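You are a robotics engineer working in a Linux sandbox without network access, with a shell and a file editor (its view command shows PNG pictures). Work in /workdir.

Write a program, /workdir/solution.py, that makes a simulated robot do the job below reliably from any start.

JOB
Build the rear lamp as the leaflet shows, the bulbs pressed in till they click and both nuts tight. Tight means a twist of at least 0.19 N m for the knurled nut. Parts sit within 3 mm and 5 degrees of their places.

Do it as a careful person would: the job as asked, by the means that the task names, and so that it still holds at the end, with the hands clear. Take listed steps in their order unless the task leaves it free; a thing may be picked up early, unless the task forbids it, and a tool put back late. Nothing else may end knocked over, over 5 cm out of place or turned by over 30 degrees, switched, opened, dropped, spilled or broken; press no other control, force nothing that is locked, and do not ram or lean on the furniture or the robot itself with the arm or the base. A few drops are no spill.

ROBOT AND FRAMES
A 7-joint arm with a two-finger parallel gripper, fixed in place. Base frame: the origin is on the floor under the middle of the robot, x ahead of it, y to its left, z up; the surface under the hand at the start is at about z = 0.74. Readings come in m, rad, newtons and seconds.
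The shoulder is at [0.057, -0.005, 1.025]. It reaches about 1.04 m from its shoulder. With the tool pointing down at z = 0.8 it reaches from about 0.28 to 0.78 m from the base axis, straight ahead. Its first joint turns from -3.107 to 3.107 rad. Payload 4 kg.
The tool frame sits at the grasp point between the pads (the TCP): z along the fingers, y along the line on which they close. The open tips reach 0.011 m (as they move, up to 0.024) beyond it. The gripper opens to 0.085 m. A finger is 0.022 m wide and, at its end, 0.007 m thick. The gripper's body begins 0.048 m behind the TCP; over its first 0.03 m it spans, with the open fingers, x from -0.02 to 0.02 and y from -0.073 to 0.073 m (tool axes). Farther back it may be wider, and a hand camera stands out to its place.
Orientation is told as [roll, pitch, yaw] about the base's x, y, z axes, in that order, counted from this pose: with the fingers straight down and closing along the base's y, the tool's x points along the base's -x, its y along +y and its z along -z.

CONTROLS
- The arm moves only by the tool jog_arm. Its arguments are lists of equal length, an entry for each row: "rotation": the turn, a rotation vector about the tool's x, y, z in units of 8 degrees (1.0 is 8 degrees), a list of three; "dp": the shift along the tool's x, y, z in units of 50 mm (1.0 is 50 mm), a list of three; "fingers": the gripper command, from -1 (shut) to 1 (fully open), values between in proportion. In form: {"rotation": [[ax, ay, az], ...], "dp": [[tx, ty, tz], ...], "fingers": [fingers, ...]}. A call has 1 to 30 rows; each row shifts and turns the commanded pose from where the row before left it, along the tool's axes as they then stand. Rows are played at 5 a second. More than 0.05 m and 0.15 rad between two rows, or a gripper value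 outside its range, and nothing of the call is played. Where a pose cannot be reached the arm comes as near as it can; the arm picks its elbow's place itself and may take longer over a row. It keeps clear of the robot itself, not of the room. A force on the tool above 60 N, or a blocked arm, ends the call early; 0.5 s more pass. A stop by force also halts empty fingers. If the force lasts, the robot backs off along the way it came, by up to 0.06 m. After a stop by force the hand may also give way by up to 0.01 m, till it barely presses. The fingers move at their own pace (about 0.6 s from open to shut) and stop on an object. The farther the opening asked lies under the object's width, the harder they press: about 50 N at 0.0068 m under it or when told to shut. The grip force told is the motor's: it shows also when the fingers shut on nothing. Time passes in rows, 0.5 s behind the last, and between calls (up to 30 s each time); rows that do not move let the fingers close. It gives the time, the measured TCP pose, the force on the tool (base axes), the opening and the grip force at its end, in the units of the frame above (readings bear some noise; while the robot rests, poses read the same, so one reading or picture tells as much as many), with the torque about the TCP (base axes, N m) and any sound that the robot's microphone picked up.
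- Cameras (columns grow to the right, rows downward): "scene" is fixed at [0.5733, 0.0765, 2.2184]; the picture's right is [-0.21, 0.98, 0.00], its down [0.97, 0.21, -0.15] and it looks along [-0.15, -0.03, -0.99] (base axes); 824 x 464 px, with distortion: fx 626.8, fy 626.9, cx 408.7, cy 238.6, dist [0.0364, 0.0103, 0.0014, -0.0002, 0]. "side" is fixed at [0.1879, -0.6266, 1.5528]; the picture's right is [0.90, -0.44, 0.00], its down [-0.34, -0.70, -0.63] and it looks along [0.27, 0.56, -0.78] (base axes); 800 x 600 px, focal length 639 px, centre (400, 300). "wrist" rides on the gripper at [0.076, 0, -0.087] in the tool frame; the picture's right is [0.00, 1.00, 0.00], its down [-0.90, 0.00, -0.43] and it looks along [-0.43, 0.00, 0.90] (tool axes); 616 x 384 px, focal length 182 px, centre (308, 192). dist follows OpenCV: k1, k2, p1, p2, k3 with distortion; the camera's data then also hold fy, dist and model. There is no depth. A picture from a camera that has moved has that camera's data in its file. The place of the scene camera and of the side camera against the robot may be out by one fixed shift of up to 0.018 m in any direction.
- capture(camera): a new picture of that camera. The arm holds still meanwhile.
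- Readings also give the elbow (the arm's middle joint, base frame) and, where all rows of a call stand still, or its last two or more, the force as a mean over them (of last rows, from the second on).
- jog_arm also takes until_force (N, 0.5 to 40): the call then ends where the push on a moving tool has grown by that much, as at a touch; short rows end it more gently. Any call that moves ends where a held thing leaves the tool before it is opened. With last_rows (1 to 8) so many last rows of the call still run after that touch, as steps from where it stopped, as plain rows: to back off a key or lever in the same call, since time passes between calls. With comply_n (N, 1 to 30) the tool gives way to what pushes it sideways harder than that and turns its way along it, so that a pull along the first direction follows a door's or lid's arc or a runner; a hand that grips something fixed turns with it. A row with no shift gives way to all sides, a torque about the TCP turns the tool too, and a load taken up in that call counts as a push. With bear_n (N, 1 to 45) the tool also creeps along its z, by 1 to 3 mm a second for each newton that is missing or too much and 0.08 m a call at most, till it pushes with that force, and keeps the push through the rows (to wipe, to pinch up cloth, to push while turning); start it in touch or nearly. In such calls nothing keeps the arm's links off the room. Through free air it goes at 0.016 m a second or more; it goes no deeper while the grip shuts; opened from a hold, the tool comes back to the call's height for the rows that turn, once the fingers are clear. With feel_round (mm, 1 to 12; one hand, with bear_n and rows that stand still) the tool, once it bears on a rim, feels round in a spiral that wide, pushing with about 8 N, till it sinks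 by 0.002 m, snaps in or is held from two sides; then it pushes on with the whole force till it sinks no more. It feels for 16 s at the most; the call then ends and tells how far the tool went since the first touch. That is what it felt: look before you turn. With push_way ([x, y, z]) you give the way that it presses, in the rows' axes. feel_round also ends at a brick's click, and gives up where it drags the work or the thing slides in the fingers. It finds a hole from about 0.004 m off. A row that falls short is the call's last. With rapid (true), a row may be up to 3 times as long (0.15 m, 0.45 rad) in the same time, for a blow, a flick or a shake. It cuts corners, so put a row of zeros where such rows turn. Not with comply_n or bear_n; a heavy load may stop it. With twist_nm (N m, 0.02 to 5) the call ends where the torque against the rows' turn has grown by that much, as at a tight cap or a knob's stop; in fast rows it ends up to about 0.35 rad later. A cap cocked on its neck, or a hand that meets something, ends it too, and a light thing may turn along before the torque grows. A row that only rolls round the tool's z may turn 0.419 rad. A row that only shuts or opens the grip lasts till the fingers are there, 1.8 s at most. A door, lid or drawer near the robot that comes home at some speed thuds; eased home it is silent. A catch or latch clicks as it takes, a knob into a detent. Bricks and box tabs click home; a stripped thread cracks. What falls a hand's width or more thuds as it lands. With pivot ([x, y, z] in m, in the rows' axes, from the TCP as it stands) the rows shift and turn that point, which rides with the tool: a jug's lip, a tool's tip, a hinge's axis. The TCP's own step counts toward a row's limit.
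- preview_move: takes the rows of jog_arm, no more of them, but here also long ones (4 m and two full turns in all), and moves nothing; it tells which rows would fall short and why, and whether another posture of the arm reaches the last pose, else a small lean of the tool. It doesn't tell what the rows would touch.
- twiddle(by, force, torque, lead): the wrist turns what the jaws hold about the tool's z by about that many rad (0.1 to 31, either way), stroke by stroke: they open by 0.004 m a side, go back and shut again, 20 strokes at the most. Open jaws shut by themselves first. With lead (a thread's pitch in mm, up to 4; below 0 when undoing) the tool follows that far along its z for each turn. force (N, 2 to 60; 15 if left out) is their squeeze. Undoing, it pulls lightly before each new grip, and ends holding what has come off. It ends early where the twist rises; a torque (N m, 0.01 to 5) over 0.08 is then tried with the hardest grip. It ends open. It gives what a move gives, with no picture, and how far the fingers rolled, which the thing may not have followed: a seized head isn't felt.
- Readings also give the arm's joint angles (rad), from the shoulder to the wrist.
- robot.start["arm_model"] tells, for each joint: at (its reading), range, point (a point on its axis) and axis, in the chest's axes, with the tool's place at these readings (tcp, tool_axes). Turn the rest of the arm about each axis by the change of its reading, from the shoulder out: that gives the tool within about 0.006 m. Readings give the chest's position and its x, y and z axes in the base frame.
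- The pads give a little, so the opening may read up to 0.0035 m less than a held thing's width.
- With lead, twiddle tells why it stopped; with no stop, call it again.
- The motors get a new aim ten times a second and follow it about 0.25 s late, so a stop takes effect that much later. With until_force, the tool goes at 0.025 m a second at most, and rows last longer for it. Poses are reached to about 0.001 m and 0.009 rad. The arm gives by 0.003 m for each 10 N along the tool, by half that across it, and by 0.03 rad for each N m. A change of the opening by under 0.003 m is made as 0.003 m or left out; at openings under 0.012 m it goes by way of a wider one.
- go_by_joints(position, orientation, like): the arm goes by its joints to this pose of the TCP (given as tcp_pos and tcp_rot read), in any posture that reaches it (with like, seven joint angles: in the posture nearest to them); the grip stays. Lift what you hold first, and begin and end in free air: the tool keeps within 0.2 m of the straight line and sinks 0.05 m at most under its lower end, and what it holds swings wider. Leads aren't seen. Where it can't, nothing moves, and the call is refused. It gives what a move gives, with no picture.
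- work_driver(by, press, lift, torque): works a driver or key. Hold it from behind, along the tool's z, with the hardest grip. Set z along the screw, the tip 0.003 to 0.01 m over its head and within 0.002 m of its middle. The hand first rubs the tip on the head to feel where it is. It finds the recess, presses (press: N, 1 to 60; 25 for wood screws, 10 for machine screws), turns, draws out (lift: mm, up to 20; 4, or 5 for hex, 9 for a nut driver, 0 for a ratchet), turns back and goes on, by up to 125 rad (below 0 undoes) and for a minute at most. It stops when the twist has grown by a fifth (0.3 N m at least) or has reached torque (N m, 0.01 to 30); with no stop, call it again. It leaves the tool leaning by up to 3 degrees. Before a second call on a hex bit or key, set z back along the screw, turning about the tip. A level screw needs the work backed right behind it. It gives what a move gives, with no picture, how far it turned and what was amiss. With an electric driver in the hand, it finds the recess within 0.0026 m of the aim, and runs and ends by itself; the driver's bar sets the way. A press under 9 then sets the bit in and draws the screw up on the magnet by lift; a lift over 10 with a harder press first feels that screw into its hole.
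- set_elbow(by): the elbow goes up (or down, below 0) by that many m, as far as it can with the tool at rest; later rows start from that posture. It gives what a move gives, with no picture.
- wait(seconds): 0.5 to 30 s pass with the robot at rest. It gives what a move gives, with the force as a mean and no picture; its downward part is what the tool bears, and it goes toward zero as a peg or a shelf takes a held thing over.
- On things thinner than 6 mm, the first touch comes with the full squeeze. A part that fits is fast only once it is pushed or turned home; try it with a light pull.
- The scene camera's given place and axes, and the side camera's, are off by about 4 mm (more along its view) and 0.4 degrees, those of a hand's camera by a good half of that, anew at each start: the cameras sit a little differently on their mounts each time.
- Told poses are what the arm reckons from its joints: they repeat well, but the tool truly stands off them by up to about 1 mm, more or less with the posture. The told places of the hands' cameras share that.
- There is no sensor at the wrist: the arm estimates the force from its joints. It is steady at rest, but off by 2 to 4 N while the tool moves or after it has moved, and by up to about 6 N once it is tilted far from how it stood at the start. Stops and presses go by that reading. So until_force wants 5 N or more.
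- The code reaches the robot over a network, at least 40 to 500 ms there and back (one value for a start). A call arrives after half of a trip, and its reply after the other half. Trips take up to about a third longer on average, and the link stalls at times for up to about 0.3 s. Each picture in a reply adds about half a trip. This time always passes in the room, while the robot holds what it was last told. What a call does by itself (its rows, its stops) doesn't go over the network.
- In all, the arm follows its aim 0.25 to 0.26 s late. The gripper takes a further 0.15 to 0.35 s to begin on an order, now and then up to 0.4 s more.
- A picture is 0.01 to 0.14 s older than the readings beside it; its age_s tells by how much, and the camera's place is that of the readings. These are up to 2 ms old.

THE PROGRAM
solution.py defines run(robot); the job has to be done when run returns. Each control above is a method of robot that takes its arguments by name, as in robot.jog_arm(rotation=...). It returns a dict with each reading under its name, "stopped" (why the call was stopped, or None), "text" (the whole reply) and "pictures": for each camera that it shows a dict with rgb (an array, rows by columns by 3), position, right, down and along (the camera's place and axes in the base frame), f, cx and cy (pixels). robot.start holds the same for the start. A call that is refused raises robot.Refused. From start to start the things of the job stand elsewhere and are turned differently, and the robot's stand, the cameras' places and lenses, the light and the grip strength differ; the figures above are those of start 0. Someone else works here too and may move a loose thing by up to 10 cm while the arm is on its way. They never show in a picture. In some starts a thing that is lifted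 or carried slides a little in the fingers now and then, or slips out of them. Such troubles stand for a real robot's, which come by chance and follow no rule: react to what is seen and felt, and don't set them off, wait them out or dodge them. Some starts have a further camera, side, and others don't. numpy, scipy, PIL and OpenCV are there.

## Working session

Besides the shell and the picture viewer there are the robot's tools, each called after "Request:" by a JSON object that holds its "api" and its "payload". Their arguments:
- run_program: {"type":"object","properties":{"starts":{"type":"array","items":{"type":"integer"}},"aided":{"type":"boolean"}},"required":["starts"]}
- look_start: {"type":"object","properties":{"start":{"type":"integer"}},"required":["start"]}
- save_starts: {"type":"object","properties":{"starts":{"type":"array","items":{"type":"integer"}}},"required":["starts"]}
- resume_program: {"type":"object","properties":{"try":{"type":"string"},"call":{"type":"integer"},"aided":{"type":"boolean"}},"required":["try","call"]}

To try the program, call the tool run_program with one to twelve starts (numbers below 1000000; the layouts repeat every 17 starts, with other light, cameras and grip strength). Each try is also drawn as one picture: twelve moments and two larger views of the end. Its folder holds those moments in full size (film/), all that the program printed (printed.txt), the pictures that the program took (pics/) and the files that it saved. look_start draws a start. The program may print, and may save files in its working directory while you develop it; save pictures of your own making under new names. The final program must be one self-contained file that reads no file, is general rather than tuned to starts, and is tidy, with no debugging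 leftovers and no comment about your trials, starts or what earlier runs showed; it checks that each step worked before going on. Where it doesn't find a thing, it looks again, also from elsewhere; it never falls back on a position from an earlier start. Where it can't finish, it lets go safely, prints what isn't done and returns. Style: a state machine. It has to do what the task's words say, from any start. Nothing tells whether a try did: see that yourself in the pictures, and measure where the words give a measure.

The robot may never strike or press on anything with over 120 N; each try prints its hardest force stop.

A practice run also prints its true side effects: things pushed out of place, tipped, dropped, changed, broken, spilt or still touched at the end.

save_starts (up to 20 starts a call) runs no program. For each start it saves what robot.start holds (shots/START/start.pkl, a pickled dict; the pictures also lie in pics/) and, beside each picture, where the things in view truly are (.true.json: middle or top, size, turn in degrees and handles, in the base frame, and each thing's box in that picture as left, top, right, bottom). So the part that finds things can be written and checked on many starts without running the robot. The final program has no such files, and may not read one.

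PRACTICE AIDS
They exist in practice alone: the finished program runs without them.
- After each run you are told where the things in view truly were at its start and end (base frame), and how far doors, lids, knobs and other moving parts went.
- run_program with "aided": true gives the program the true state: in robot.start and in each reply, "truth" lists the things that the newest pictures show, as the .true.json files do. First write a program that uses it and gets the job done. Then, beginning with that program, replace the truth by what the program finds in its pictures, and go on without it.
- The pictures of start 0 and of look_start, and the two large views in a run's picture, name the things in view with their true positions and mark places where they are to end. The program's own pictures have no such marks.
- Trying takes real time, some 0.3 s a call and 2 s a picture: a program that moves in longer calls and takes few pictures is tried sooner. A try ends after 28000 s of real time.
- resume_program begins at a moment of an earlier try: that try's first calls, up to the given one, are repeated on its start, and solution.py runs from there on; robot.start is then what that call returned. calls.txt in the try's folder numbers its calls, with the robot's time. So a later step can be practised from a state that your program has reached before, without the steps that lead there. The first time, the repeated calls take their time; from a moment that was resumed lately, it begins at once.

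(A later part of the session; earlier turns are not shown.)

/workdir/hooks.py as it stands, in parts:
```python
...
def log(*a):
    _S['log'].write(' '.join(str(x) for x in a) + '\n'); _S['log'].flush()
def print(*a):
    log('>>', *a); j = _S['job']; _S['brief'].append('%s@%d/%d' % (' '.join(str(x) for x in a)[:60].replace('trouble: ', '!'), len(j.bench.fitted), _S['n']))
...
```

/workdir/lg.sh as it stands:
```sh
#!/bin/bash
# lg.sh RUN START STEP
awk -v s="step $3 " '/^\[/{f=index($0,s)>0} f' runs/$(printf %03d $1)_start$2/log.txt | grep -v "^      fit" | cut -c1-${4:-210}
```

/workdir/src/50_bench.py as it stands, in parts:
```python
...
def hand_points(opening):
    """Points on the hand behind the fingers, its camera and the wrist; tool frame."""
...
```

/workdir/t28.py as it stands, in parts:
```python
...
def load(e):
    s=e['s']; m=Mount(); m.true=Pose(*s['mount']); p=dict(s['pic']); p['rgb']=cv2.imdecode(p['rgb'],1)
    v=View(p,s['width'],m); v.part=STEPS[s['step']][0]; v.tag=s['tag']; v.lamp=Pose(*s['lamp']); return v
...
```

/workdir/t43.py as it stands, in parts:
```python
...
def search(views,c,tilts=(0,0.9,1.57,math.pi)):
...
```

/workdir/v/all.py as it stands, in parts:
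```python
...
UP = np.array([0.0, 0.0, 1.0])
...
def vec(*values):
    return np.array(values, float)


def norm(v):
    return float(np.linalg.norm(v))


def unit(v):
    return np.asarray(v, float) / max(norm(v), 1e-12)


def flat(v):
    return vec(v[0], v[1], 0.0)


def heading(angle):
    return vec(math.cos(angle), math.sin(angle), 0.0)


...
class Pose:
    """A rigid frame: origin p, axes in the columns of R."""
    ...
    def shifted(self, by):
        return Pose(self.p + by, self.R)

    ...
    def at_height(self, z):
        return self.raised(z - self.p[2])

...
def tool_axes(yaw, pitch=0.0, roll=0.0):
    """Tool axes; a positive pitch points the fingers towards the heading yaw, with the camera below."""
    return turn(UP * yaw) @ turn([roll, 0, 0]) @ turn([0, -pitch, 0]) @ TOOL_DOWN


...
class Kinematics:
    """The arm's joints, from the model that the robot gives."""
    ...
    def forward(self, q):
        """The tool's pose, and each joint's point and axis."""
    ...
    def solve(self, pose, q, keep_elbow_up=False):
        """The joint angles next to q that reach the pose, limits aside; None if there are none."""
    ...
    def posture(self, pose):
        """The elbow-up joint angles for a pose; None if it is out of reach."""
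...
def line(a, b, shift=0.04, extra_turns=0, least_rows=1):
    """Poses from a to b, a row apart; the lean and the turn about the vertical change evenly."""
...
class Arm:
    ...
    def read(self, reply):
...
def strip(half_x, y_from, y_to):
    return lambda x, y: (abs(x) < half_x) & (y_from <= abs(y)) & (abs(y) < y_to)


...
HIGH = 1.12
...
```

```bash
cd /workdir && ./lg.sh 29 80 6 | head -90; ./lg.sh 29 80 8 | head -70
```

```text
[find] step 6 call 558 shot 131 t=853 p=[0.491 0.063 0.879] q=[ 0.5  0.5  0.6  1.8 -0.4  0.9  1.8]
    found red lens [ 0.3464 -0.3361  0.7536] tilt 0.00 [([0.345, -0.337, 0.756], 0)] cpu 1.6
[plan] step 6 call 572 shot 138 t=872 p=[ 0.24  -0.344  0.864] q=[-0.4  0.6  1.1  2.  -0.7  0.9  0.9]
    grasp 54 cost 0.00 risk 0.00 ease 0.92 pitch 0.00 w 0.046/0.070 rest None plates 0 cpu 0.6
[take] step 6 call 572 shot 138 t=872 p=[ 0.24  -0.344  0.864] q=[-0.4  0.6  1.1  2.  -0.7  0.9  0.9]
[bring] step 6 call 585 shot 140 t=889 p=[ 0.346 -0.337  0.804] q=[-0.4  0.7  0.7  1.9 -0.7  0.8  1.5]
    INJECTED DROP at [ 0.3456 -0.3362  0.8225] [-0.3362  0.1459  0.0507]
>> trouble: the part left the fingers
[recover] step 6 call 587 shot 140 t=890 p=[ 0.346 -0.336  0.822] q=[-0.4  0.7  0.8  1.9 -0.6  0.8  1.5]
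      #588 jog_arm t=896 p=[0.3461, -0.3358, 0.7621] F=[0.5, -1.9, 2.0] T=[0.62, 0.19, -0.11] w=0.0428/0 stop='touch' heard=None 
[check] step 6 call 590 shot 140 t=898 p=[ 0.346 -0.336  0.822] q=[-0.4  0.7  0.8  1.9 -0.6  0.8  1.5]
>> trouble: the red lens is not in its place
[recover] step 6 call 599 shot 143 t=909 p=[ 0.433 -0.09   0.879] q=[ 0.4  0.5  0.9  2.  -0.5  0.9  0.8]
[find] step 6 call 600 shot 143 t=910 p=[ 0.433 -0.09   0.929] q=[ 0.5  0.4  1.   1.9 -0.4  1.   0.7]
      fallen near [ 0.3456 -0.3362  0.8225] -> [ 0.2957 -0.244   0.7599] [ 0.0403 -0.1756 -0.9836] [([0.296, -0.244, 0.756], 180)] cpu 3.3
      fallen near [ 0.2952 -0.2417  0.7732] -> [ 0.2924 -0.2444  0.7584] [0.1309 0.0266 0.991 ] [([0.296, -0.244, 0.756], 180)] cpu 2.9
    found red lens [ 0.2924 -0.2444  0.7584] tilt 0.13 [([0.296, -0.244, 0.756], 180)] cpu 6.8
[plan] step 6 call 612 shot 147 t=928 p=[ 0.217 -0.29   0.874] q=[-0.3  0.7  1.1  1.9 -0.5  1.2  0.8]
    grasp 56 cost 0.40 risk 0.99 ease 0.92 pitch 0.20 w 0.046/0.070 rest [ 0.3711 -0.1803  0.7407] plates 0 cpu 0.4
[take] step 6 call 614 shot 149 t=928 p=[ 0.217 -0.29   0.874] q=[-0.3  0.7  1.1  1.9 -0.5  1.2  0.8]
>> trouble: the red lens is no longer where it was
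[recover] step 6 call 617 shot 150 t=936 p=[ 0.296 -0.244  0.81 ] q=[-0.1  0.7  0.8  2.1 -0.5  0.8  1.2]
[find] step 6 call 618 shot 150 t=937 p=[ 0.296 -0.244  0.859] q=[-0.1  0.6  0.9  2.  -0.4  0.9  1.2]
      fallen near [ 0.2906 -0.2448  0.745 ] -> None None [([0.296, -0.244, 0.756], 180)] cpu 3.2
      fallen near [0.3597 0.4    0.7718] -> None None [([0.296, -0.244, 0.756], 180)] cpu 0.3
      fallen near [0.3602 0.2    0.7718] -> None None [([0.296, -0.244, 0.756], 180)] cpu 0.3
      fallen near [ 0.3607 -0.      0.7718] -> None None [([0.296, -0.244, 0.756], 180)] cpu 0.3
      fallen near [ 0.3611 -0.2     0.7718] -> [ 0.2956 -0.2423  0.758 ] [0.2341 0.0827 0.9687] [([0.296, -0.244, 0.756], 180)] cpu 3.3
      fallen near [ 0.3616 -0.4     0.7718] -> None None [([0.296, -0.244, 0.756], 180)] cpu 2.9
      fallen near [ 0.3621 -0.6     0.7718] -> None None [([0.296, -0.244, 0.756], 180)] cpu 0.3
      fallen near [ 0.6121 -0.5994  0.7718] -> None None [([0.296, -0.244, 0.756], 180)] cpu 0.3
      fallen near [ 0.6116 -0.3994  0.7718] -> None None [([0.296, -0.244, 0.756], 180)] cpu 0.3
      fallen near [ 0.6111 -0.1994  0.7718] -> None None [([0.296, -0.244, 0.756], 180)] cpu 0.3
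      fallen near [0.6107 0.0006 0.7718] -> None None [([0.296, -0.244, 0.756], 180)] cpu 0.3
      fallen near [0.6102 0.2006 0.7718] -> None None [([0.296, -0.244, 0.756], 180)] cpu 0.3
      fallen near [0.6097 0.4006 0.7718] -> None None [([0.296, -0.244, 0.756], 180)] cpu 0.3
      fallen near [0.4895 0.5003 0.7718] -> None None [([0.296, -0.244, 0.756], 180)] cpu 0.3
      fallen near [0.4899 0.3003 0.7718] -> None None [([0.296, -0.244, 0.756], 180)] cpu 0.3
      fallen near [0.4904 0.1003 0.7718] -> None None [([0.296, -0.244, 0.756], 180)] cpu 0.3
      fallen near [ 0.4909 -0.0997  0.7718] -> None None [([0.296, -0.244, 0.756], 180)] cpu 0.3
      fallen near [ 0.4914 -0.2997  0.7718] -> None None [([0.296, -0.244, 0.756], 180)] cpu 0.3
      fallen near [ 0.4919 -0.4997  0.7718] -> None None [([0.296, -0.244, 0.756], 180)] cpu 0.3
>> trouble: the red lens is not in sight
[recover] step 6 call 749 shot 196 t=1109 p=[ 0.387 -0.516  0.864] q=[-0.7  0.9  0.7  1.1 -0.5  1.3  0.5]
[find] step 6 call 750 shot 196 t=1111 p=[ 0.386 -0.516  0.914] q=[-0.7  0.9  0.7  1.1 -0.5  1.4  0.4]
      fallen near [ 0.2906 -0.2448  0.745 ] -> [ 0.2919 -0.2447  0.7589] [0.155  0.0444 0.9869] [([0.296, -0.244, 0.756], 180)] cpu 3.2
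    found red lens [ 0.2919 -0.2447  0.7589] tilt 0.16 [([0.296, -0.244, 0.756], 180)] cpu 3.5
[plan] step 6 call 756 shot 198 t=1118 p=[ 0.212 -0.291  0.875] q=[-0.5  0.6  0.8  1.9 -0.3  1.1  0.6]
    grasp 54 cost 0.00 risk 0.97 ease 0.24 pitch 0.00 w 0.046/0.070 rest [ 0.3717 -0.3005  0.7412] plates 0 cpu 0.5
[take] step 6 call 758 shot 200 t=1118 p=[ 0.212 -0.291  0.875] q=[-0.5  0.6  0.8  1.9 -0.3  1.1  0.6]
>> trouble: the red lens is no longer where it was
[recover] step 6 call 761 shot 201 t=1127 p=[ 0.293 -0.244  0.808] q=[-0.5  0.5  0.4  2.2 -0.4  0.5  1.2]
[find] step 6 call 762 shot 201 t=1129 p=[ 0.293 -0.243  0.858] q=[-0.5  0.4  0.5  2.2 -0.3  0.7  1.1]
      fallen near [ 0.2898 -0.2453  0.7455] -> [ 0.2912 -0.2433  0.7568] [0.1832 0.0312 0.9826] [([0.296, -0.244, 0.756], 180)] cpu 3.4
    found red lens [ 0.2912 -0.2433  0.7568] tilt 0.19 [([0.296, -0.244, 0.756], 180)] cpu 3.8
[plan] step 6 call 769 shot 203 t=1137 p=[ 0.21  -0.292  0.875] q=[-0.5  0.6  0.7  1.9 -0.3  1.1  0.6]
    grasp 1 cost 0.40 risk 1.06 ease 0.74 pitch 0.20 w 0.046/0.070 rest [ 0.3714 -0.3004  0.7408] plates 0 cpu 0.5
[take] step 6 call 771 shot 205 t=1137 p=[ 0.21  -0.292  0.875] q=[-0.5  0.6  0.7  1.9 -0.3  1.1  0.6]
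>> trouble: the red lens is no longer where it was
[recover] step 6 call 774 shot 206 t=1149 p=[ 0.296 -0.243  0.808] q=[ 0.1  1.   1.3  2.1 -0.9  1.1 -1.5]
[find] step 6 call 775 shot 206 t=1150 p=[ 0.296 -0.243  0.858] q=[ 0.2  0.9  1.4  2.  -0.8  1.2 -1.5]
      fallen near [ 0.2888 -0.2438  0.7435] -> [ 0.2923 -0.2443  0.7584] [0.1226 0.0314 0.992 ] [([0.296, -0.244, 0.756], 180)] cpu 3.1
    found red lens [ 0.2923 -0.2443  0.7584] tilt 0.13 [([0.296, -0.244, 0.756], 180)] cpu 3.5
[plan] step 6 call 782 shot 208 t=1161 p=[ 0.21  -0.29   0.874] q=[-0.5  0.6  0.8  1.9 -0.3  1.1  0.6]
    grasp 0 cost 0.00 risk 1.00 ease 0.23 pitch 0.00 w 0.046/0.070 rest [ 0.3714 -0.3004  0.7408] plates 0 cpu 0.5
[take] step 6 call 784 shot 210 t=1161 p=[ 0.21  -0.29   0.874] q=[-0.5  0.6  0.8  1.9 -0.3  1.1  0.6]
[lay_down] step 6 call 795 shot 212 t=1182 p=[ 0.294 -0.246  0.809] q=[ 0.   0.8  1.2  2.2 -1.   0.9 -1.2]
      #797 jog_arm t=1186 p=[0.3696, -0.3004, 0.7797] F=[0.1, -0.2, -1.3] T=[0.2, -0.01, 0.02] w=0.0528/36 stop='touch' heard=None 
[find] step 6 call 799 shot 212 t=1189 p=[ 0.37  -0.3    0.841] q=[-0.1  0.8  1.2  2.  -1.   1.1 -1.4]
      fallen near [ 0.3714 -0.3004  0.7408] -> [ 0.3725 -0.2998  0.7571] [-0.0044 -0.0012 -1.    ] [([0.372, -0.301, 0.756], 180)] cpu 3.2
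    found red lens [ 0.3725 -0.2998  0.7571] tilt 3.14 [([0.372, -0.301, 0.756], 180)] cpu 3.6
[plan] step 6 call 806 shot 214 t=1200 p=[ 0.268 -0.326  0.864] q=[-0.5  0.5  0.7  2.  -0.5  0.8  0.7]
    grasp 22 cost 0.80 risk 0.00 ease 1.00 pitch 0.40 w 0.046/0.070 rest [ 0.611  -0.1059  0.7665] plates 0 cpu 1.6
[take] step 6 call 808 shot 216 t=1200 p=[ 0.268 -0.326  0.864] q=[-0.5  0.5  0.7  2.  -0.5  0.8  0.7]
[lay_down] step 6 call 818 shot 218 t=1220 p=[ 0.371 -0.303  0.801] q=[-0.5  0.9  0.8  1.8 -1.   1.2 -0.3]
      #820 jog_arm t=1228 p=[0.6113, -0.105, 0.7699] F=[-1.2, -1.5, -0.5] T=[0.1, -0.07, 0.3] w=0.0524/37 stop='touch' heard=None 
[find] step 6 call 822 shot 218 t=1230 p=[ 0.611 -0.105  0.83 ] q=[ 0.9  1.6  1.5  1.4 -0.4  1.1 -1.5]
      fallen near [ 0.611  -0.1059  0.7665] -> [ 0.6201 -0.1165  0.7649] [-0.0454 -0.9957 -0.0802] [([0.619, -0.12, 0.764], 96)] cpu 3.2
    found red lens [ 0.6201 -0.1165  0.7649] tilt 1.65 [([0.619, -0.12, 0.764], 96)] cpu 3.5
[plan] step 6 call 829 shot 220 t=1241 p=[ 0.539 -0.184  0.863] q=[ 0.   0.7  0.6  1.6 -0.5  1.   0.6]
    grasp 15 cost 1.20 risk 0.00 ease 1.00 pitch 0.60 w 0.046/0.070 rest [ 0.6107 -0.0294  0.74  ] plates 0 cpu 0.4
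[take] step 6 call 831 shot 222 t=1241 p=[ 0.539 -0.184  0.863] q=[ 0.   0.7  0.6  1.6 -0.5  1.   0.6]
[lay_down] step 6 call 844 shot 224 t=1264 p=[ 0.62  -0.13   0.806] q=[-0.2  1.1  0.6  1.1 -1.   1.6 -0.7]
      #846 jog_arm t=1270 p=[0.6112, -0.0169, 0.766] F=[-2.3, -1.0, 0.3] T=[0.07, -0.14, 0.34] w=0.0460/21 stop='touch' heard=None 
[find] step 6 call 848 shot 224 t=1273 p=[ 0.611 -0.017  0.827] q=[ 0.9  1.5  1.3  1.2 -0.3  1.3 -1.6]
    found red lens [ 0.6116 -0.0284  0.7536] tilt 0.00 [([0.611, -0.029, 0.756], 0)] cpu 0.4
[plan] step 6 call 855 shot 226 t=1284 p=[ 0.55  -0.116  0.864] q=[ 0.1  0.7  0.5  1.6 -0.4  1.   0.5]
    grasp 18 cost 0.00 risk 0.00 ease 1.00 pitch 0.00 w 0.046/0.070 rest None plates 0 cpu 0.4
[take] step 6 call 855 shot 226 t=1284 p=[ 0.55  -0.116  0.864] q=[ 0.1  0.7  0.5  1.6 -0.4  1.   0.5]
[bring] step 6 call 866 shot 228 t=1302 p=[ 0.611 -0.029  0.804] q=[ 0.4  1.   0.9  1.5 -0.8  1.1 -1.4]
[find] step 8 call 914 shot 239 t=1368 p=[ 0.434 -0.053  0.879] q=[ 0.3  0.4  0.6  2.  -0.3  0.8  0.3]
    found bezel [0.4612 0.417  0.757 ] tilt 0.00 [([0.461, 0.417, 0.757], 0)] cpu 6.2
[plan] step 8 call 922 shot 243 t=1383 p=[0.492 0.313 0.862] q=[ 0.8  0.7  0.3  1.5 -0.2  1.   0.3]
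    grasp 0 cost 0.00 risk 0.00 ease 1.00 pitch 0.00 w 0.058/0.078 rest None plates 0 cpu 1.2
[take] step 8 call 922 shot 243 t=1383 p=[0.492 0.313 0.862] q=[ 0.8  0.7  0.3  1.5 -0.2  1.   0.3]
[bring] step 8 call 935 shot 245 t=1403 p=[0.43  0.418 0.802] q=[ 0.7  0.9 -0.3  1.4  0.3  0.9  2. ]
      held [-31.4  -0.   13.7] now None None  TRUE [ 8.4 -0.7  0.1] 1
      held [-31.4  -0.   13.7] now None None  TRUE [ 8.3 -0.2 -0.5] 0
    lined up [  0.3  -0.2  48.9 125.3  -0.1  48.9]
[insert] step 8 call 946 shot 247 t=1416 p=[0.491 0.032 0.837] q=[ 0.1  0.6  0.1  1.9 -0.   0.7  1.5]
      height 49.0 (enough 25.0)
      #947 jog_arm t=1418 p=[0.4909, 0.0321, 0.8343] F=[1.1, -0.8, -0.1] T=[0.35, 0.18, -0.01] w=0.0580/41 stop='touch' heard=None 
      held [-31.4  -0.   13.7] now [0.1 0.1 0.4] 0.2  TRUE [ 8.8 -1.1 -0.2] 0
      height 45.7 (enough 25.0)
[bring] step 8 call 950 shot 248 t=1421 p=[0.49  0.032 0.837] q=[ 0.1  0.6  0.1  1.9 -0.   0.7  1.5]
      held [-31.4  -0.   13.7] now None None  TRUE [8.9 0.4 0.4] 0
      held [-31.4  -0.   13.7] now [0.3 0.1 0.4] 0.3  TRUE [9.7 0.7 0.5] 0
    lined up [   0.5   -0.4   48.4 -124.5    0.5   48.2]
[insert] step 8 call 961 shot 250 t=1437 p=[ 0.491 -0.03   0.837] q=[ 0.5  0.7  0.9  1.9 -0.7  0.9 -0.9]
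      height 48.6 (enough 25.0)
      #962 jog_arm t=1439 p=[0.4911, -0.0301, 0.8345] F=[0.4, -0.6, 0.3] T=[0.14, 0.07, 0.1] w=0.0580/41 stop='touch' heard=None 
      held [-31.4  -0.   13.7] now [0.4 0.1 0.3] 0.2  TRUE [9.7 0.9 0.3] 0
      height 46.1 (enough 25.0)
[bring] step 8 call 965 shot 251 t=1441 p=[ 0.491 -0.031  0.837] q=[ 0.5  0.7  0.9  1.9 -0.7  0.9 -0.9]
      held [-31.4  -0.   13.7] now None None  TRUE [ 8.7  0.4 -0.7] 1
      held [-31.4  -0.   13.7] now [ 0.5  0.1 -0.6] 0.2  TRUE [ 9.4  0.3 -0.8] 1
    lined up [  -0.4   -0.8   48.8 -125.4   -0.8   49.1]
[insert] step 8 call 976 shot 253 t=1452 p=[ 0.492 -0.031  0.837] q=[ 0.5  0.7  0.9  1.9 -0.7  0.9 -0.9]
      height 49.1 (enough 25.0)
      #977 jog_arm t=1454 p=[0.4917, -0.0313, 0.8336] F=[-2.2, 0.7, -0.2] T=[0.11, -0.34, 0.07] w=0.0580/40 stop='touch' heard=None 
      held [-31.4  -0.   13.7] now [ 0.4  0.  -0.6] 0.1  TRUE [ 9.4  0.5 -0.5] 1
      height 46.1 (enough 25.0)
[bring] step 8 call 980 shot 254 t=1457 p=[ 0.49  -0.03   0.837] q=[ 0.5  0.7  0.9  1.9 -0.7  0.9 -0.9]
      held [-31.4  -0.   13.7] now None None  TRUE [ 8.7 -1.  -1.3] 1
      held [-31.4  -0.   13.7] now None None  TRUE [ 8.8 -0.1 -0.5] 1
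    lined up [ -0.9  -0.1  49.5 124.1  -0.4  49.4]
[insert] step 8 call 991 shot 256 t=1473 p=[0.491 0.03  0.837] q=[ 0.1  0.6  0.   1.9 -0.   0.7  1.5]
      height 49.5 (enough 25.0)
      #992 jog_arm t=1475 p=[0.4909, 0.0304, 0.8336] F=[-0.6, -0.1, -0.6] T=[0.24, -0.02, -0.06] w=0.0580/40 stop='touch' heard=None 
      held [-31.4  -0.   13.7] now [0.9 0.1 0.2] 0.6 SLID TRUE [ 8.6 -0.6 -0.8] 1
      height 46.2 (enough 25.0)
[bring] step 8 call 995 shot 257 t=1477 p=[0.49  0.03  0.838] q=[ 0.1  0.6  0.   1.9 -0.   0.7  1.5]
      held [-31.4  -0.   13.7] now None None  TRUE [ 8.7 -0.8 -0.7] 1
      held [-31.4  -0.   13.7] now [ 0.3  0.1 -0.6] 0.7  TRUE [ 8.  -0.9 -0.7] 1
    lined up [  1.   -0.   48.9 126.   -0.1  48.8]
[insert] step 8 call 1006 shot 259 t=1488 p=[0.491 0.032 0.837] q=[0.1 0.6 0.  1.9 0.  0.7 1.5]
      height 49.0 (enough 25.0)
      #1007 jog_arm t=1491 p=[0.491, 0.0327, 0.8338] F=[-2.1, 0.6, 0.9] T=[-0.04, -0.27, 0.21] w=0.0580/40 stop='touch' heard=None 
      held [-31.4  -0.   13.7] now [1.3 0.2 0.1] 0.7  TRUE [ 8.5 -0.4 -0.9] 1
      height 46.6 (enough 25.0)
[bring] step 8 call 1010 shot 260 t=1493 p=[0.49  0.032 0.837] q=[0.1 0.6 0.  1.9 0.  0.7 1.5]
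      held [-31.4  -0.   13.7] now None None  TRUE [ 8.7 -0.8 -0.5] 1
      held [-31.4  -0.   13.7] now [-0.1  0.  -0.7] 0.6  TRUE [ 8.7 -0.6 -1. ] 1
    lined up [ -0.5   1.2  48.9 124.5   1.1  49.2]
[insert] step 8 call 1021 shot 262 t=1504 p=[0.489 0.031 0.837] q=[ 0.1  0.6 -0.   1.9  0.   0.7  1.5]
      height 49.2 (enough 25.0)
      #1022 jog_arm t=1506 p=[0.4896, 0.0315, 0.8336] F=[-0.4, -0.4, 1.8] T=[0.17, -0.08, 0.05] w=0.0580/40 stop='touch' heard=None 
      held [-31.4  -0.   13.7] now [0.7 0.2 0.1] 0.7  TRUE [ 8.5 -0.5 -0.8] 1
      height 46.4 (enough 25.0)
[bring] step 8 call 1025 shot 263 t=1509 p=[0.49  0.031 0.838] q=[ 0.1  0.6 -0.   1.9  0.   0.7  1.5]
      held [-31.4  -0.   13.7] now None None  TRUE [ 8.2 -0.6 -2.1] 1
      held [-31.4  -0.   13.7] now [ 0.4  0.1 -0.6] 0.2  TRUE [ 8.4 -1.  -1.6] 1
    lined up [ -0.   -0.8  49.1 125.   -0.9  48.7]
[insert] step 8 call 1036 shot 265 t=1520 p=[0.491 0.032 0.836] q=[ 0.1  0.6 -0.   1.9  0.1  0.7  1.4]
      height 49.6 (enough 25.0)
      #1037 jog_arm t=1522 p=[0.4929, 0.0316, 0.833] F=[-1.0, 0.3, 0.3] T=[0.2, -0.01, -0.03] w=0.0580/41 stop='touch' heard=None 
      held [-31.4  -0.   13.7] now [-0.3 -0.  -1.3] 0.8  TRUE [ 8.6 -0.2 -1.9] 1
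      height 48.3 (enough 25.0)
[bring] step 8 call 1040 shot 266 t=1524 p=[0.49  0.032 0.836] q=[ 0.1  0.6 -0.   1.9  0.1  0.7  1.4]
      held [-31.4  -0.   13.7] now None None  TRUE [ 8.9 -0.2 -2.2] 1
```

```bash
cd /workdir && python3 - <<'E'
import re,glob
for f in sorted(glob.glob('runs/02[2-9]_*/log.txt')):
    step=None; seen=set()
    for l in open(f):
        m=re.match(r'\[(\w+)\] step (\d+)',l)
        if m: step=int(m.group(2))
        m=re.search(r'held \[(.*?)\] now (.*?) TRUE \[(.*?)\] (\d+)',l)
        if m:
            t=[float(x) for x in m.group(3).split()]
            if abs(t[0])>2.8 and step not in (2,3,4) and step not in seen and abs(t[0])<50: seen.add(step); print(f[5:17],step,l.strip()[:120])
E
cat > t48.py <<'E'
from shots import *
import re
st=pickle.load(open('shots/0/start.pkl','rb')); K=Kinematics(st); print(K.low,K.high)
Q=[]
for f in sorted(glob.glob('runs/02[89]_*/log.txt')):
    for m in re.finditer(r'q=\[(.*?)\]',open(f).read()): Q.append(vec(*map(float,m.group(1).split())))
rng=np.random.default_rng(0); out=[]
for k in rng.choice(len(Q),400):
    q=Q[k]; P=K.forward(q)[0]; o=flat(P.p-K.shoulder); G=P.shifted(-unit(o)*max(0,norm(o)-0.5)).at_height(HIGH)
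    for p in line(P,G):
        q=K.solve(p,q) if q is not None else None
    if q is None: continue
    a=rng.uniform(-0.6,1.5); goal=Pose(flat(K.shoulder)+0.4*heading(a)+UP*HIGH,tool_axes(a+math.pi,-0.5)); e=K.posture(goal)
    W=[K.forward(x)[0] for x in np.linspace(q,e,20)]
    out.append((min(p(hand_points(0.05))[:,2].min() for p in W),min(p.p[2] for p in W),max(norm(flat(p.p-K.shoulder)) for p in W),min(norm(flat(p.p-K.shoulder)) for p in W),abs(e-q)[:6].max(),q[5]))
out=np.array(out); print(np.percentile(out,[0,1,10,50,90,99,100],axis=0)); print(out[out[:,5]<0][:12])
E
python3 t48.py
```

```text
028_start51/ 1 held [-31.2  -0.   10.1] now [-1.   0.2  4. ] 0.1  TRUE [-2.9 -0.9  4.1] 0
028_start51/ 8 held [-31.1   0.   13.8] now [-0.8  0.2  2. ] 0.3  TRUE [-2.9 -0.5  2.6] 0
028_start61/ 1 held [-2.2 -0.  15.3] now [ 0.8 -0.1 -0.2] 0.3  TRUE [ 3.1 -0.1  2.8] 0
029_start71/ 10 held [-0.2  0.  21.9] now None None  TRUE [ 3.   0.2 -5. ] 90
029_start80/ 8 held [-31.4  -0.   13.7] now None None  TRUE [ 8.4 -0.7  0.1] 1
029_start82/ 9 held [ 0.5 -0.  22. ] now [ 0.  -0.   0.4] 0.4  TRUE [ 3.  -0.9 -2.1] 9
[-3.0543 -2.1991 -3.0543  0.0349 -3.0543 -2.042  -3.0543] [3.0543 2.1991 3.0543 2.5307 3.0543 2.042  3.0543]
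[[ 1.0007  0.9932  0.4     0.2498  0.1086 -2.169 ]
 [ 1.0423  1.0356  0.4     0.3192  0.4509 -2.0563]
 [ 1.0951  1.0946  0.4053  0.3994  0.6877  1.2107]
 [ 1.125   1.12    0.5     0.4     0.8957  1.6346]
 [ 1.1269  1.12    0.5     0.4     1.5731  1.7724]
 [ 1.1269  1.12    0.7259  0.4     2.9686  2.1159]
 [ 1.1269  1.12    0.7352  0.4     3.0812  2.4348]]
[[ 1.1207  1.12    0.6924  0.4     2.7091 -1.7968]
 [ 1.1269  1.12    0.7259  0.4     2.8741 -1.9618]
 [ 1.1122  1.1136  0.7156  0.4     2.4614 -1.5492]
 [ 1.1269  1.12    0.7278  0.4     2.9684 -2.0562]
 [ 1.1173  1.1117  0.6893  0.3697  2.9814 -2.0692]
 [ 1.1164  1.12    0.6952  0.4     2.7047 -1.7924]
 [ 1.1269  1.12    0.7352  0.4     3.0812 -2.169 ]
 [ 1.1269  1.12    0.7278  0.4     2.9684 -2.0562]
 [ 1.1269  1.12    0.7028  0.4     2.9166 -1.7969]
 [ 1.1269  1.12    0.706   0.4     2.688  -1.7757]
 [ 1.1173  1.1117  0.6893  0.3697  2.9814 -2.0692]
 [ 1.1269  1.12    0.7322  0.4     3.0743 -2.1621]]
```

```bash
cd /workdir && ls && wc -l src/*.py && cat build.sh && cat src/00_head.py src/10_geometry.py src/20_arm.py
```

```text
__pycache__
build.sh
dev.py
drops.py
ed.py
exp
hooks.py
lg.sh
lib.py
mont.py
pics
resume.py
runs
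shots
shots.py
solution.py
src
start0
stats.py
t1.py
t10.py
t11.py
t12.py
t13.py
t14.py
t15.py
t16.py
t17.py
t18.py
t19.py
t2.py
t20.py
t21.py
t22.py
t23.py
t24.py
t25.py
t26.py
t27.py
t28.py
t29.py
t3.py
t30.py
t31.py
t32.py
t33.py
t34.py
t35.py
t36.py
t37.py
t38.py
t39.py
t4.py
t40.py
t41.py
t42.py
t43.py
t44.py
t45.py
t46.py
t47.py
t48.py
t5.py
t6.py
t7.py
t8.py
t9.py
v
   11 src/00_head.py
  101 src/10_geometry.py
  258 src/20_arm.py
  204 src/30_view.py
   96 src/35_stencil.py
  397 src/40_parts.py
  218 src/50_bench.py
  145 src/55_hand.py
  505 src/60_job.py
 1935 total
#!/bin/bash
# build.sh extra... : concatenates src/*.py and the extra files into solution.py
cd /workdir; cat src/*.py "$@" > solution.py; python3 -m py_compile solution.py
"""Builds the rear lamp: gasket, reflector, bulbs, lenses, bezel, nuts."""
import copy
import functools
import itertools
import math
import re

import cv2
import numpy as np
from scipy.spatial.transform import Rotation

# ---------------------------------------------------------------- geometry

UP = np.array([0.0, 0.0, 1.0])
TOOL_DOWN = np.diag([-1.0, 1.0, -1.0])


def vec(*values):
    return np.array(values, float)


def norm(v):
    return float(np.linalg.norm(v))


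def unit(v):
    return np.asarray(v, float) / max(norm(v), 1e-12)


def flat(v):
    return vec(v[0], v[1], 0.0)


def heading(angle):
    return vec(math.cos(angle), math.sin(angle), 0.0)


def bearing(v):
    return math.atan2(v[1], v[0])


def wrap(angle):
    return (angle + math.pi) % (2 * math.pi) - math.pi


def turn(rotvec):
    """Rotation matrix of a rotation vector."""
    return cv2.Rodrigues(np.asarray(rotvec, float).reshape(3, 1))[0]


def turn_of(matrix):
    """Rotation vector of a rotation matrix."""
    return Rotation.from_matrix(matrix).as_rotvec()


def swing(a, b):
    """The smallest rotation vector that takes direction a to direction b."""
    axis = np.cross(a, b)
    return unit(axis) * math.atan2(norm(axis), float(np.dot(a, b)))


def box_corners(xs, ys, zs):
    return np.array([(x, y, z) for x in xs for y in ys for z in zs], float)


class Pose:
    """A rigid frame: origin p, axes in the columns of R."""

    def __init__(self, p=(0.0, 0.0, 0.0), R=None):
        self.p = np.array(p, float)
        self.R = np.eye(3) if R is None else np.array(R, float)

    def __matmul__(self, other):
        return Pose(self.p + self.R @ other.p, self.R @ other.R)

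    def __call__(self, points):
        return np.asarray(points, float) @ self.R.T + self.p

    def inv(self):
        return Pose(-self.R.T @ self.p, self.R.T)

    def shifted(self, by):
        return Pose(self.p + by, self.R)

    def raised(self, by):
        return self.shifted(UP * by)

    def at_height(self, z):
        return self.raised(z - self.p[2])

    def nudged(self, x):
        """Shifted by x[:3] and turned by x[3:], both in its own axes."""
        return self @ Pose(x[:3], turn(x[3:6]))

    @property
    def yaw(self):
        return bearing(self.R[:, 0])

    @property
    def tilt(self):
        return math.acos(min(1.0, abs(self.R[2, 2])))


def upright(p, yaw=0.0):
    return Pose(p, turn(UP * yaw))


def tool_axes(yaw, pitch=0.0, roll=0.0):
    """Tool axes; a positive pitch points the fingers towards the heading yaw, with the camera below."""
    return turn(UP * yaw) @ turn([roll, 0, 0]) @ turn([0, -pitch, 0]) @ TOOL_DOWN


# ---------------------------------------------------------------- the arm

OPEN = 0.085
ROW_SHIFT, ROW_TURN, MAX_ROWS = 0.05, math.radians(8), 30


def tip_reach(width):
    """How far the finger tips stand beyond the TCP at this opening."""
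    return math.sqrt(0.0571 ** 2 - (width / 2 - 0.0049) ** 2) - 0.0327


class Trouble(Exception):
    """A step did not work; the state machine decides what to do about it."""


class Slip(Trouble):
    """The carried part has fallen."""


class Kinematics:
    """The arm's joints, from the model that the robot gives."""

    def __init__(self, start):
        model = start["arm_model"]
        chest = Pose(start["chest position"], np.array(start["chest axes"]).T)
        self.at = np.array(model["at"])
        self.low, self.high = np.array(model["range"]).T
        self.points = chest(model["point"])
        self.axes = np.array([unit(chest.R @ a) for a in model["axis"]])
        self.tool = chest @ Pose(model["tcp"], Rotation.from_matrix(np.array(model["tool_axes"]).T).as_matrix())
        self.shoulder = vec(*self.points[0, :2], self.points[1, 2])
        self.upper = norm(self.points[3] - self.points[1])
        self.fore = norm(self.points[5] - self.points[3])
        self.hand = norm(self.tool.p - self.points[5])

    def forward(self, q):
        """The tool's pose, and each joint's point and axis."""
        R, p = np.eye(3), np.zeros(3)
        points, axes = np.empty((7, 3)), np.empty((7, 3))
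        for i in range(7):
            points[i], axes[i] = R @ self.points[i] + p, R @ self.axes[i]
            R = R @ turn(self.axes[i] * (q[i] - self.at[i]))
            p = points[i] - R @ self.points[i]
        return Pose(p, R) @ self.tool, points, axes

    def slack(self, pose):
        """How much farther the wrist could stretch at this pose, in m."""
        return self.upper + self.fore - norm(pose.p - self.hand * pose.R[:, 2] - self.shoulder)

    def solve(self, pose, q, keep_elbow_up=False):
        """The joint angles next to q that reach the pose, limits aside; None if there are none."""
        q = np.array(q, float)
        for _ in range(40):
            now, points, axes = self.forward(q)
            error = np.r_[pose.p - now.p, 0.3 * turn_of(pose.R @ now.R.T)]
            if norm(error) < 3e-4:
                return q
            J = np.vstack([np.cross(axes, now.p - points).T, 0.3 * axes.T])
            if keep_elbow_up:
                J[:, 2] = 0
            step = J.T @ np.linalg.solve(J @ J.T + 1e-4 * np.eye(6), error)
            q += step * min(1.0, 0.4 / max(np.abs(step).max(), 1e-9))
        return None

    def posture(self, pose):
        """The elbow-up joint angles for a pose; None if it is out of reach."""
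        wrist = pose.p - self.hand * pose.R[:, 2] - self.shoulder
        a, b, c = self.upper, self.fore, norm(wrist)
        if not 0.25 < c < a + b - 0.002:
            return None
        lift = math.acos(wrist[2] / c) - math.acos((a * a + c * c - b * b) / (2 * a * c))
        bend = math.pi - math.acos((a * a + b * b - c * c) / (2 * a * b))
        q = vec(bearing(wrist), lift, 0, bend, 0, 0, 0)
        straight, _, axes = self.forward(q)
        ahead, side = straight.R[:, 2], axes[5]
        q[5] = norm(swing(ahead, pose.R[:, 2]))
        q[4] = swing(side, unit(np.cross(ahead, pose.R[:, 2]))) @ axes[4]
        bent, _, axes = self.forward(q)
        q[6] = turn_of(pose.R @ bent.R.T) @ axes[6]
        return self.solve(pose, q, keep_elbow_up=True)

    def margin(self, q):
        """The least distance of any joint from its ends, in rad."""
        return -1.0 if q is None else float(np.minimum(q - self.low, self.high - q).min())

    def ease(self, pose):
        """Above 0 where the pose is well within reach and away from a straight wrist; 1 is ample."""
        q = self.posture(pose)
        if q is None:
            return -1.0
        return min(1.0, (self.slack(pose) - 0.008) / 0.04, (self.margin(q) - 0.15) / 0.35, (abs(q[5]) - 0.3) / 0.3)

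    def follow(self, path, q):
        """The least joint margin along a path of poses."""
        least = math.inf
        for pose in path:
            q = self.solve(pose, q)
            if q is None:
                return -1.0
            least = min(least, self.margin(q))
        return least


def line(a, b, shift=0.04, extra_turns=0, least_rows=1):
    """Poses from a to b, a row apart; the lean and the turn about the vertical change evenly."""
    leans = [swing(-UP, pose.R[:, 2]) for pose in (a, b)]
    yaws = [bearing((turn(-lean) @ pose.R @ TOOL_DOWN)[:, 0]) for lean, pose in zip(leans, (a, b))]
    spin = wrap(yaws[1] - yaws[0]) + 2 * math.pi * extra_turns
    rows = max(least_rows, math.ceil(norm(b.p - a.p) / shift), math.ceil((abs(spin) + norm(leans[1] - leans[0])) / 0.12))
    return [Pose(a.p + (b.p - a.p) * t,
                 turn(leans[0] + (leans[1] - leans[0]) * t) @ turn(UP * (yaws[0] + spin * t)) @ TOOL_DOWN)
            for t in np.arange(1, rows + 1) / rows]


def arc(a, b, centre, dip, extra_turns):
    """Poses from a to b that swing round a vertical axis, drawn in towards it by dip on the way."""
    start, end = flat(a.p - centre), flat(b.p - centre)
    sweep = wrap(bearing(end) - bearing(start))
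    length = math.hypot(max(norm(start), norm(end)) * sweep, abs(norm(end) - norm(start)) + math.pi * dip)
    poses = line(a, b, 0.03, extra_turns, math.ceil(length / 0.035))
    for k, pose in enumerate(poses, 1):
        t = k / len(poses)
        radius = norm(start) + (norm(end) - norm(start)) * t
        radius = max(radius - dip * math.sin(math.pi * t), min(radius, 0.42))
        pose.p[:2] = (centre + radius * heading(bearing(start) + sweep * t))[:2]
    return poses


class Arm:
    """Moves the tool to poses in the base frame and keeps the last readings."""

    def __init__(self, robot):
        self.robot = robot
        self.kin = Kinematics(robot.start)
        self.opening = robot.start["width"]
        self.load_width = None
        self.heard = ""
        self.read(robot.start)
        self.aim = self.pose

    def read(self, reply):
        self.reply = reply
        self.pose = Pose(reply["tcp_pos"], Rotation.from_euler("xyz", reply["tcp_rot"]).as_matrix() @ TOOL_DOWN)
        self.joints = np.array(reply["joint angles"])
        self.width = reply["width"]
        self.force = np.array(reply.get("mean force", reply["wrist_force"]))
        self.stopped = reply["stopped"] or ""
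        self.heard += str(reply.get("heard") or "")

    def ask(self, name, **arguments):
        try:
            self.read(getattr(self.robot, name)(**arguments))
        except self.robot.Refused as refusal:
            raise Trouble(f"{name} was refused: {refusal}") from None

    def grips(self, width, wider=0.006):
        """Whether the fingers press on something of about that width; they get a second to do so."""
        def pressing():
            return -0.006 < self.width - width < wider and self.reply["gripper_force"] > 4

        if not pressing():
            stopped = self.stopped
            self.ask("wait", seconds=1.0)
            self.stopped = stopped
        return pressing()

    def call(self, name, **arguments):
        """Runs a control that leaves the aim where the tool ends, and watches the load."""
        self.ask(name, **arguments)
        self.aim = self.pose
        if self.load_width and not self.grips(self.load_width):
            self.load_width = None
            raise Slip("the part left the fingers")

    def jog(self, rows, **options):
        """Plays poses as the rows of one call; returns the number of the row that the tool got to."""
        steps = [a.inv() @ b for a, b in zip([self.aim] + rows, rows)]
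        self.call("jog_arm", rotation=[(turn_of(step.R) / ROW_TURN).tolist() for step in steps],
                  dp=[(step.p / ROW_SHIFT).tolist() for step in steps],
                  fingers=[float(np.clip(2 * self.opening / OPEN - 1, -1, 1))] * len(steps), **options)
        reached = int(np.argmin([self.miss(row) for row in rows])) if self.stopped else len(rows) - 1
        aim = Pose(self.pose.p, rows[reached].R) if self.stopped else rows[reached]
        if norm(turn_of(aim.R.T @ self.pose.R)) < 0.03 and norm(aim.p - self.pose.p) < (0.04 if self.force[2] > 15 else 0.025):
            self.aim = aim
        return reached

    def play(self, path, **options):
        """Plays a path, also on past a jolt of the load in the fingers; False if the robot stopped early."""
        jolts = 0
        while path:
            path = path[self.jog(path[:MAX_ROWS], **options) + 1:]
            if "left the tool" in self.stopped and jolts < 3:
                jolts += 1
                path = line(self.aim, path[0]) + path[1:] if path else path
            elif self.stopped:
                return False
        return True

    def miss(self, goal, lever=0.1):
        """How far the tool is from a goal; turns count by their effect at the lever's length."""
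        return norm(goal.p - self.pose.p) + lever * norm(turn_of(goal.R @ self.pose.R.T))

    def move(self, goal, shift=0.04, **options):
        """A straight move; False if it was stopped."""
        return self.play(line(self.aim, goal, shift), **options)

    def feel(self, height, shift, force=6.0):
        """Goes straight down to a height of the TCP; False if it touched something before."""
        return self.move(self.aim.at_height(height), shift, until_force=force)

    def settle(self, goal, lever=0.03, within=0.0006, tries=4):
        """Takes out what is left between the measured pose and a goal close by."""
        for _ in range(tries):
            if self.miss(goal, lever) < within:
                break
            shift, spin = goal.p - self.pose.p, turn_of(goal.R @ self.pose.R.T)
            path = line(self.aim, Pose(self.aim.p + 0.7 * shift, turn(0.7 * spin) @ self.aim.R))
            self.play(path + path[-1:])
        self.aim = Pose(self.pose.p, self.aim.R)

    def press(self, most):
        """Pushes straight down, a little harder each time, till something clicks; steers out any sideways push."""
        start, unloaded = self.pose, self.force
        for _ in range(24):
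            if self.heard or self.force[2] > most or self.pose.p[2] < start.p[2] - 0.008:
                break
            steer = flat(0.0002 * (self.force - unloaded) + 0.5 * (start.p - self.pose.p))
            if not self.move(self.aim.shifted(steer - 0.002 * UP), 0.0012):
                break
        self.move(start, 0.008)

    def grip(self, opening):
        if opening > self.width:
            self.load_width = None
        if opening != self.opening:
            self.opening = opening
            self.play([self.aim])

    def rest(self):
        self.play([self.aim] * 2)

    def repose(self, goal):
        """Goes by the joints to a pose high above the bench, with the elbow up."""
        posture = self.kin.posture(goal)
        if self.kin.margin(posture) <= 0:
            raise Trouble("a pose is out of reach")
        angles = Rotation.from_matrix(goal.R @ TOOL_DOWN).as_euler("xyz")
        self.call("go_by_joints", position=goal.p.tolist(), orientation=angles.tolist(), like=posture.tolist())

    def hulls(self):
        """Convex pieces that together hold the whole arm."""
        _, joints, _ = self.kin.forward(self.joints)
        ball = np.array([unit(p) for p in box_corners((-1, 0, 1), (-1, 0, 1), (-1, 0, 1))])
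        chain = [(self.kin.shoulder - UP * 0.3, 0.13), (self.kin.shoulder, 0.08), (joints[3], 0.08), (joints[5], 0.07),
                 (self.pose((0.02, 0, -0.15)), 0.085), (self.pose((0, 0, -0.03)), 0.08)]
        return [np.vstack([a + ra * ball, b + rb * ball]) for (a, ra), (b, rb) in zip(chain, chain[1:])]
```

```bash
cd /workdir && cat src/55_hand.py
```

```text
# ---------------------------------------------------------------- the hand with its camera

HIGH = 1.12
LOOKING = 0.078


class Hand:
    """Moves the arm round the bench, carries a part and takes the pictures."""

    def __init__(self, robot):
        self.robot, self.arm, self.bench, self.mount = robot, Arm(robot), Bench(), Mount()
        self.fixed = {name: np.zeros(3) for name in robot.start["pictures"] if name != "wrist"}
        self.part, self.held, self.holds = None, None, []

    @property
    def carries(self):
        return self.arm.load_width is not None

    def points(self):
        own = [finger_points(self.arm.width, self.arm.width), hand_points(self.arm.width)]
        return np.vstack(own + ([self.held(self.part.body)] if self.carries else []))

    def azimuth(self, point):
        return bearing(point - self.arm.kin.shoulder)

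    def routes(self, goal):
        """The ways to a pose, best first; a load is kept over the bench."""
        routes = self.bench.routes(self.arm.aim, goal, self.points(), self.arm.kin.shoulder)
        return sorted(routes, key=lambda route: len(route) + (10 * self.bench.overhang(route) if self.carries else 0))

    def go(self, goal):
        """Travels to a pose over everything that stands on the bench."""
        arm = self.arm
        least = min(0.1, arm.kin.margin(arm.joints) - 0.02)
        route = next((route for route in self.routes(goal) if arm.kin.follow(route, arm.joints) > least), None)
        if route and not arm.play(route) and "force" in arm.stopped:
            raise Trouble("the hand met something on its way")
        if arm.miss(goal) > 0.015:
            self.rise()
            self.repose(self.azimuth(goal.p))
            arm.play(max(self.routes(goal), key=lambda route: min(0.1, arm.kin.follow(route, arm.joints))))
        if arm.miss(goal, 0.0) > 0.002:
            arm.aim = arm.pose
            arm.move(goal)
        if arm.miss(goal) > 0.008:
            raise Trouble("a pose could not be reached")

    def rise(self):
        """Goes up clear of the bench and draws in."""
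        arm = self.arm
        arm.move(arm.aim.at_height(max(arm.aim.p[2], TABLE + 0.12)))
        outwards = flat(arm.aim.p - arm.kin.shoulder)
        arm.move(arm.aim.shifted(-unit(outwards) * max(0.0, norm(outwards) - 0.5)).at_height(HIGH))

    def lookout(self, azimuth):
        return Pose(flat(self.arm.kin.shoulder) + 0.4 * heading(azimuth) + UP * HIGH, tool_axes(azimuth + math.pi, -0.5))

    def repose(self, azimuth):
        """Goes by the joints to a lookout, in stages if it is far round."""
        here = self.azimuth(self.arm.pose.p)
        for stage in np.linspace(here, azimuth, int(abs(azimuth - here) / 1.3) + 2)[1:]:
            self.arm.repose(self.lookout(stage))

    def straight_down(self, point):
        return Pose(point, tool_axes(self.azimuth(point) + math.pi))

    def look(self):
        self.arm.rest()
        return View(self.robot.capture(camera="wrist")["pictures"]["wrist"], self.arm.width, self.mount)

    def look_round(self):
        """New pictures from the fixed cameras, by name, with the arm left out."""
        views = {}
        for name, shift in self.fixed.items():
            views[name] = View(self.robot.capture(camera=name)["pictures"][name]).masked(self.arm.hulls())
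            views[name].camera = views[name].told.shifted(shift)
        return views

    def viewpoint(self, target, distance, yaw, pitch, slant):
        """The tool's pose that puts the camera at a distance from a target, looking down at that slant."""
        sight = tool_axes(yaw, slant)[:, 2]
        return Pose(target - distance * sight, tool_axes(yaw, pitch)) @ Pose(-CAMERA_AT)

    def look_from(self, options):
        """Takes a picture from the best of some (cost, pose); None if the hand can be at none of them."""
        points = self.points()
        clear = [(cost, self.arm.kin.ease(pose), pose) for cost, pose in options
                 if self.bench.headroom(pose(points), TABLE + CLUTTER + 0.012, 0.015) > 0]
        rated = [(cost - ease, pose) for cost, ease, pose in clear if ease > 0]
        if not rated:
            return None
        self.go(min(rated, key=lambda entry: entry[0])[1])
        return self.look()

    def look_at(self, target, distance=0.2):
        """Looks at a point from above, as straight down as it can."""
        outwards = self.azimuth(target) + math.pi
        return self.look_from([(abs(slant) + 0.3 * abs(swivel) + 5 * farther,
                                self.viewpoint(target, distance + farther, outwards + swivel, pitch, slant))
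                               for swivel in (0.0, 0.8, -0.8, 1.6, -1.6) for farther in (0.0, 0.04)
                               for pitch, slant in ((-0.35, 0.0), (0.0, 0.1), (-0.6, -0.3), (-0.85, -0.5), (0.0, 0.4), (0.3, 0.4))])

    def look_from_beside(self):
        """Looks at the same place as before, from a hand's width to one side."""
        return self.look_from([(5 * (higher - abs(aside)), (self.arm.aim @ Pose((0, aside, 0))).raised(higher))
                               for aside in (0.09, -0.09, 0.05, -0.05) for higher in (0.0, 0.04)])

    def look_at_load(self):
        """Takes a picture and finds the carried part in the hand anew; returns the view with the part left out."""
        view = self.look()
        held, slid = fit_held(view, self.part, self.holds)
        self.held = held or self.held
        if slid:
            self.holds.append(held)
        return view.masked([(view.tool @ self.held)(self.part.body)])

    def make_room(self):
        """Spreads the fingers a little, which eases aside a loose neighbour that stopped them on their way down."""
        arm, opening = self.arm, self.arm.opening
        arm.grip(min(OPEN, opening + 0.009))
        arm.move(arm.aim.raised(0.005))
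        arm.grip(opening)

    def close(self, part, pose, grasp):
        """Shuts the fingers on a part, which squares it up between the pads."""
        arm = self.arm
        arm.grip(max(0.0, grasp.width - part.squeeze))
        if not arm.grips(grasp.width, part.wider):
            arm.grip(grasp.opening)
            raise Trouble(f"the fingers did not close on the {part.name}")
        error = arm.pose.inv() @ grasp.tool
        self.held = Pose(error.p * (1, 0, 1), turn(turn_of(error.R) * (0, 1, 0))) @ grasp.tool.inv() @ pose
        self.part, self.holds, arm.load_width = part, [self.held], arm.width

    def let_go(self, gap=0.006):
        self.arm.grip(min(OPEN, self.arm.width + 2 * gap))
        self.arm.move(self.arm.aim.raised(0.06), 0.02)

    def set_down(self):
        """Lowers whatever is between the fingers till it bears on something, and lets go."""
        self.arm.load_width = None
        self.arm.feel(TABLE + 0.005, 0.004)
        self.let_go(0.008)
```

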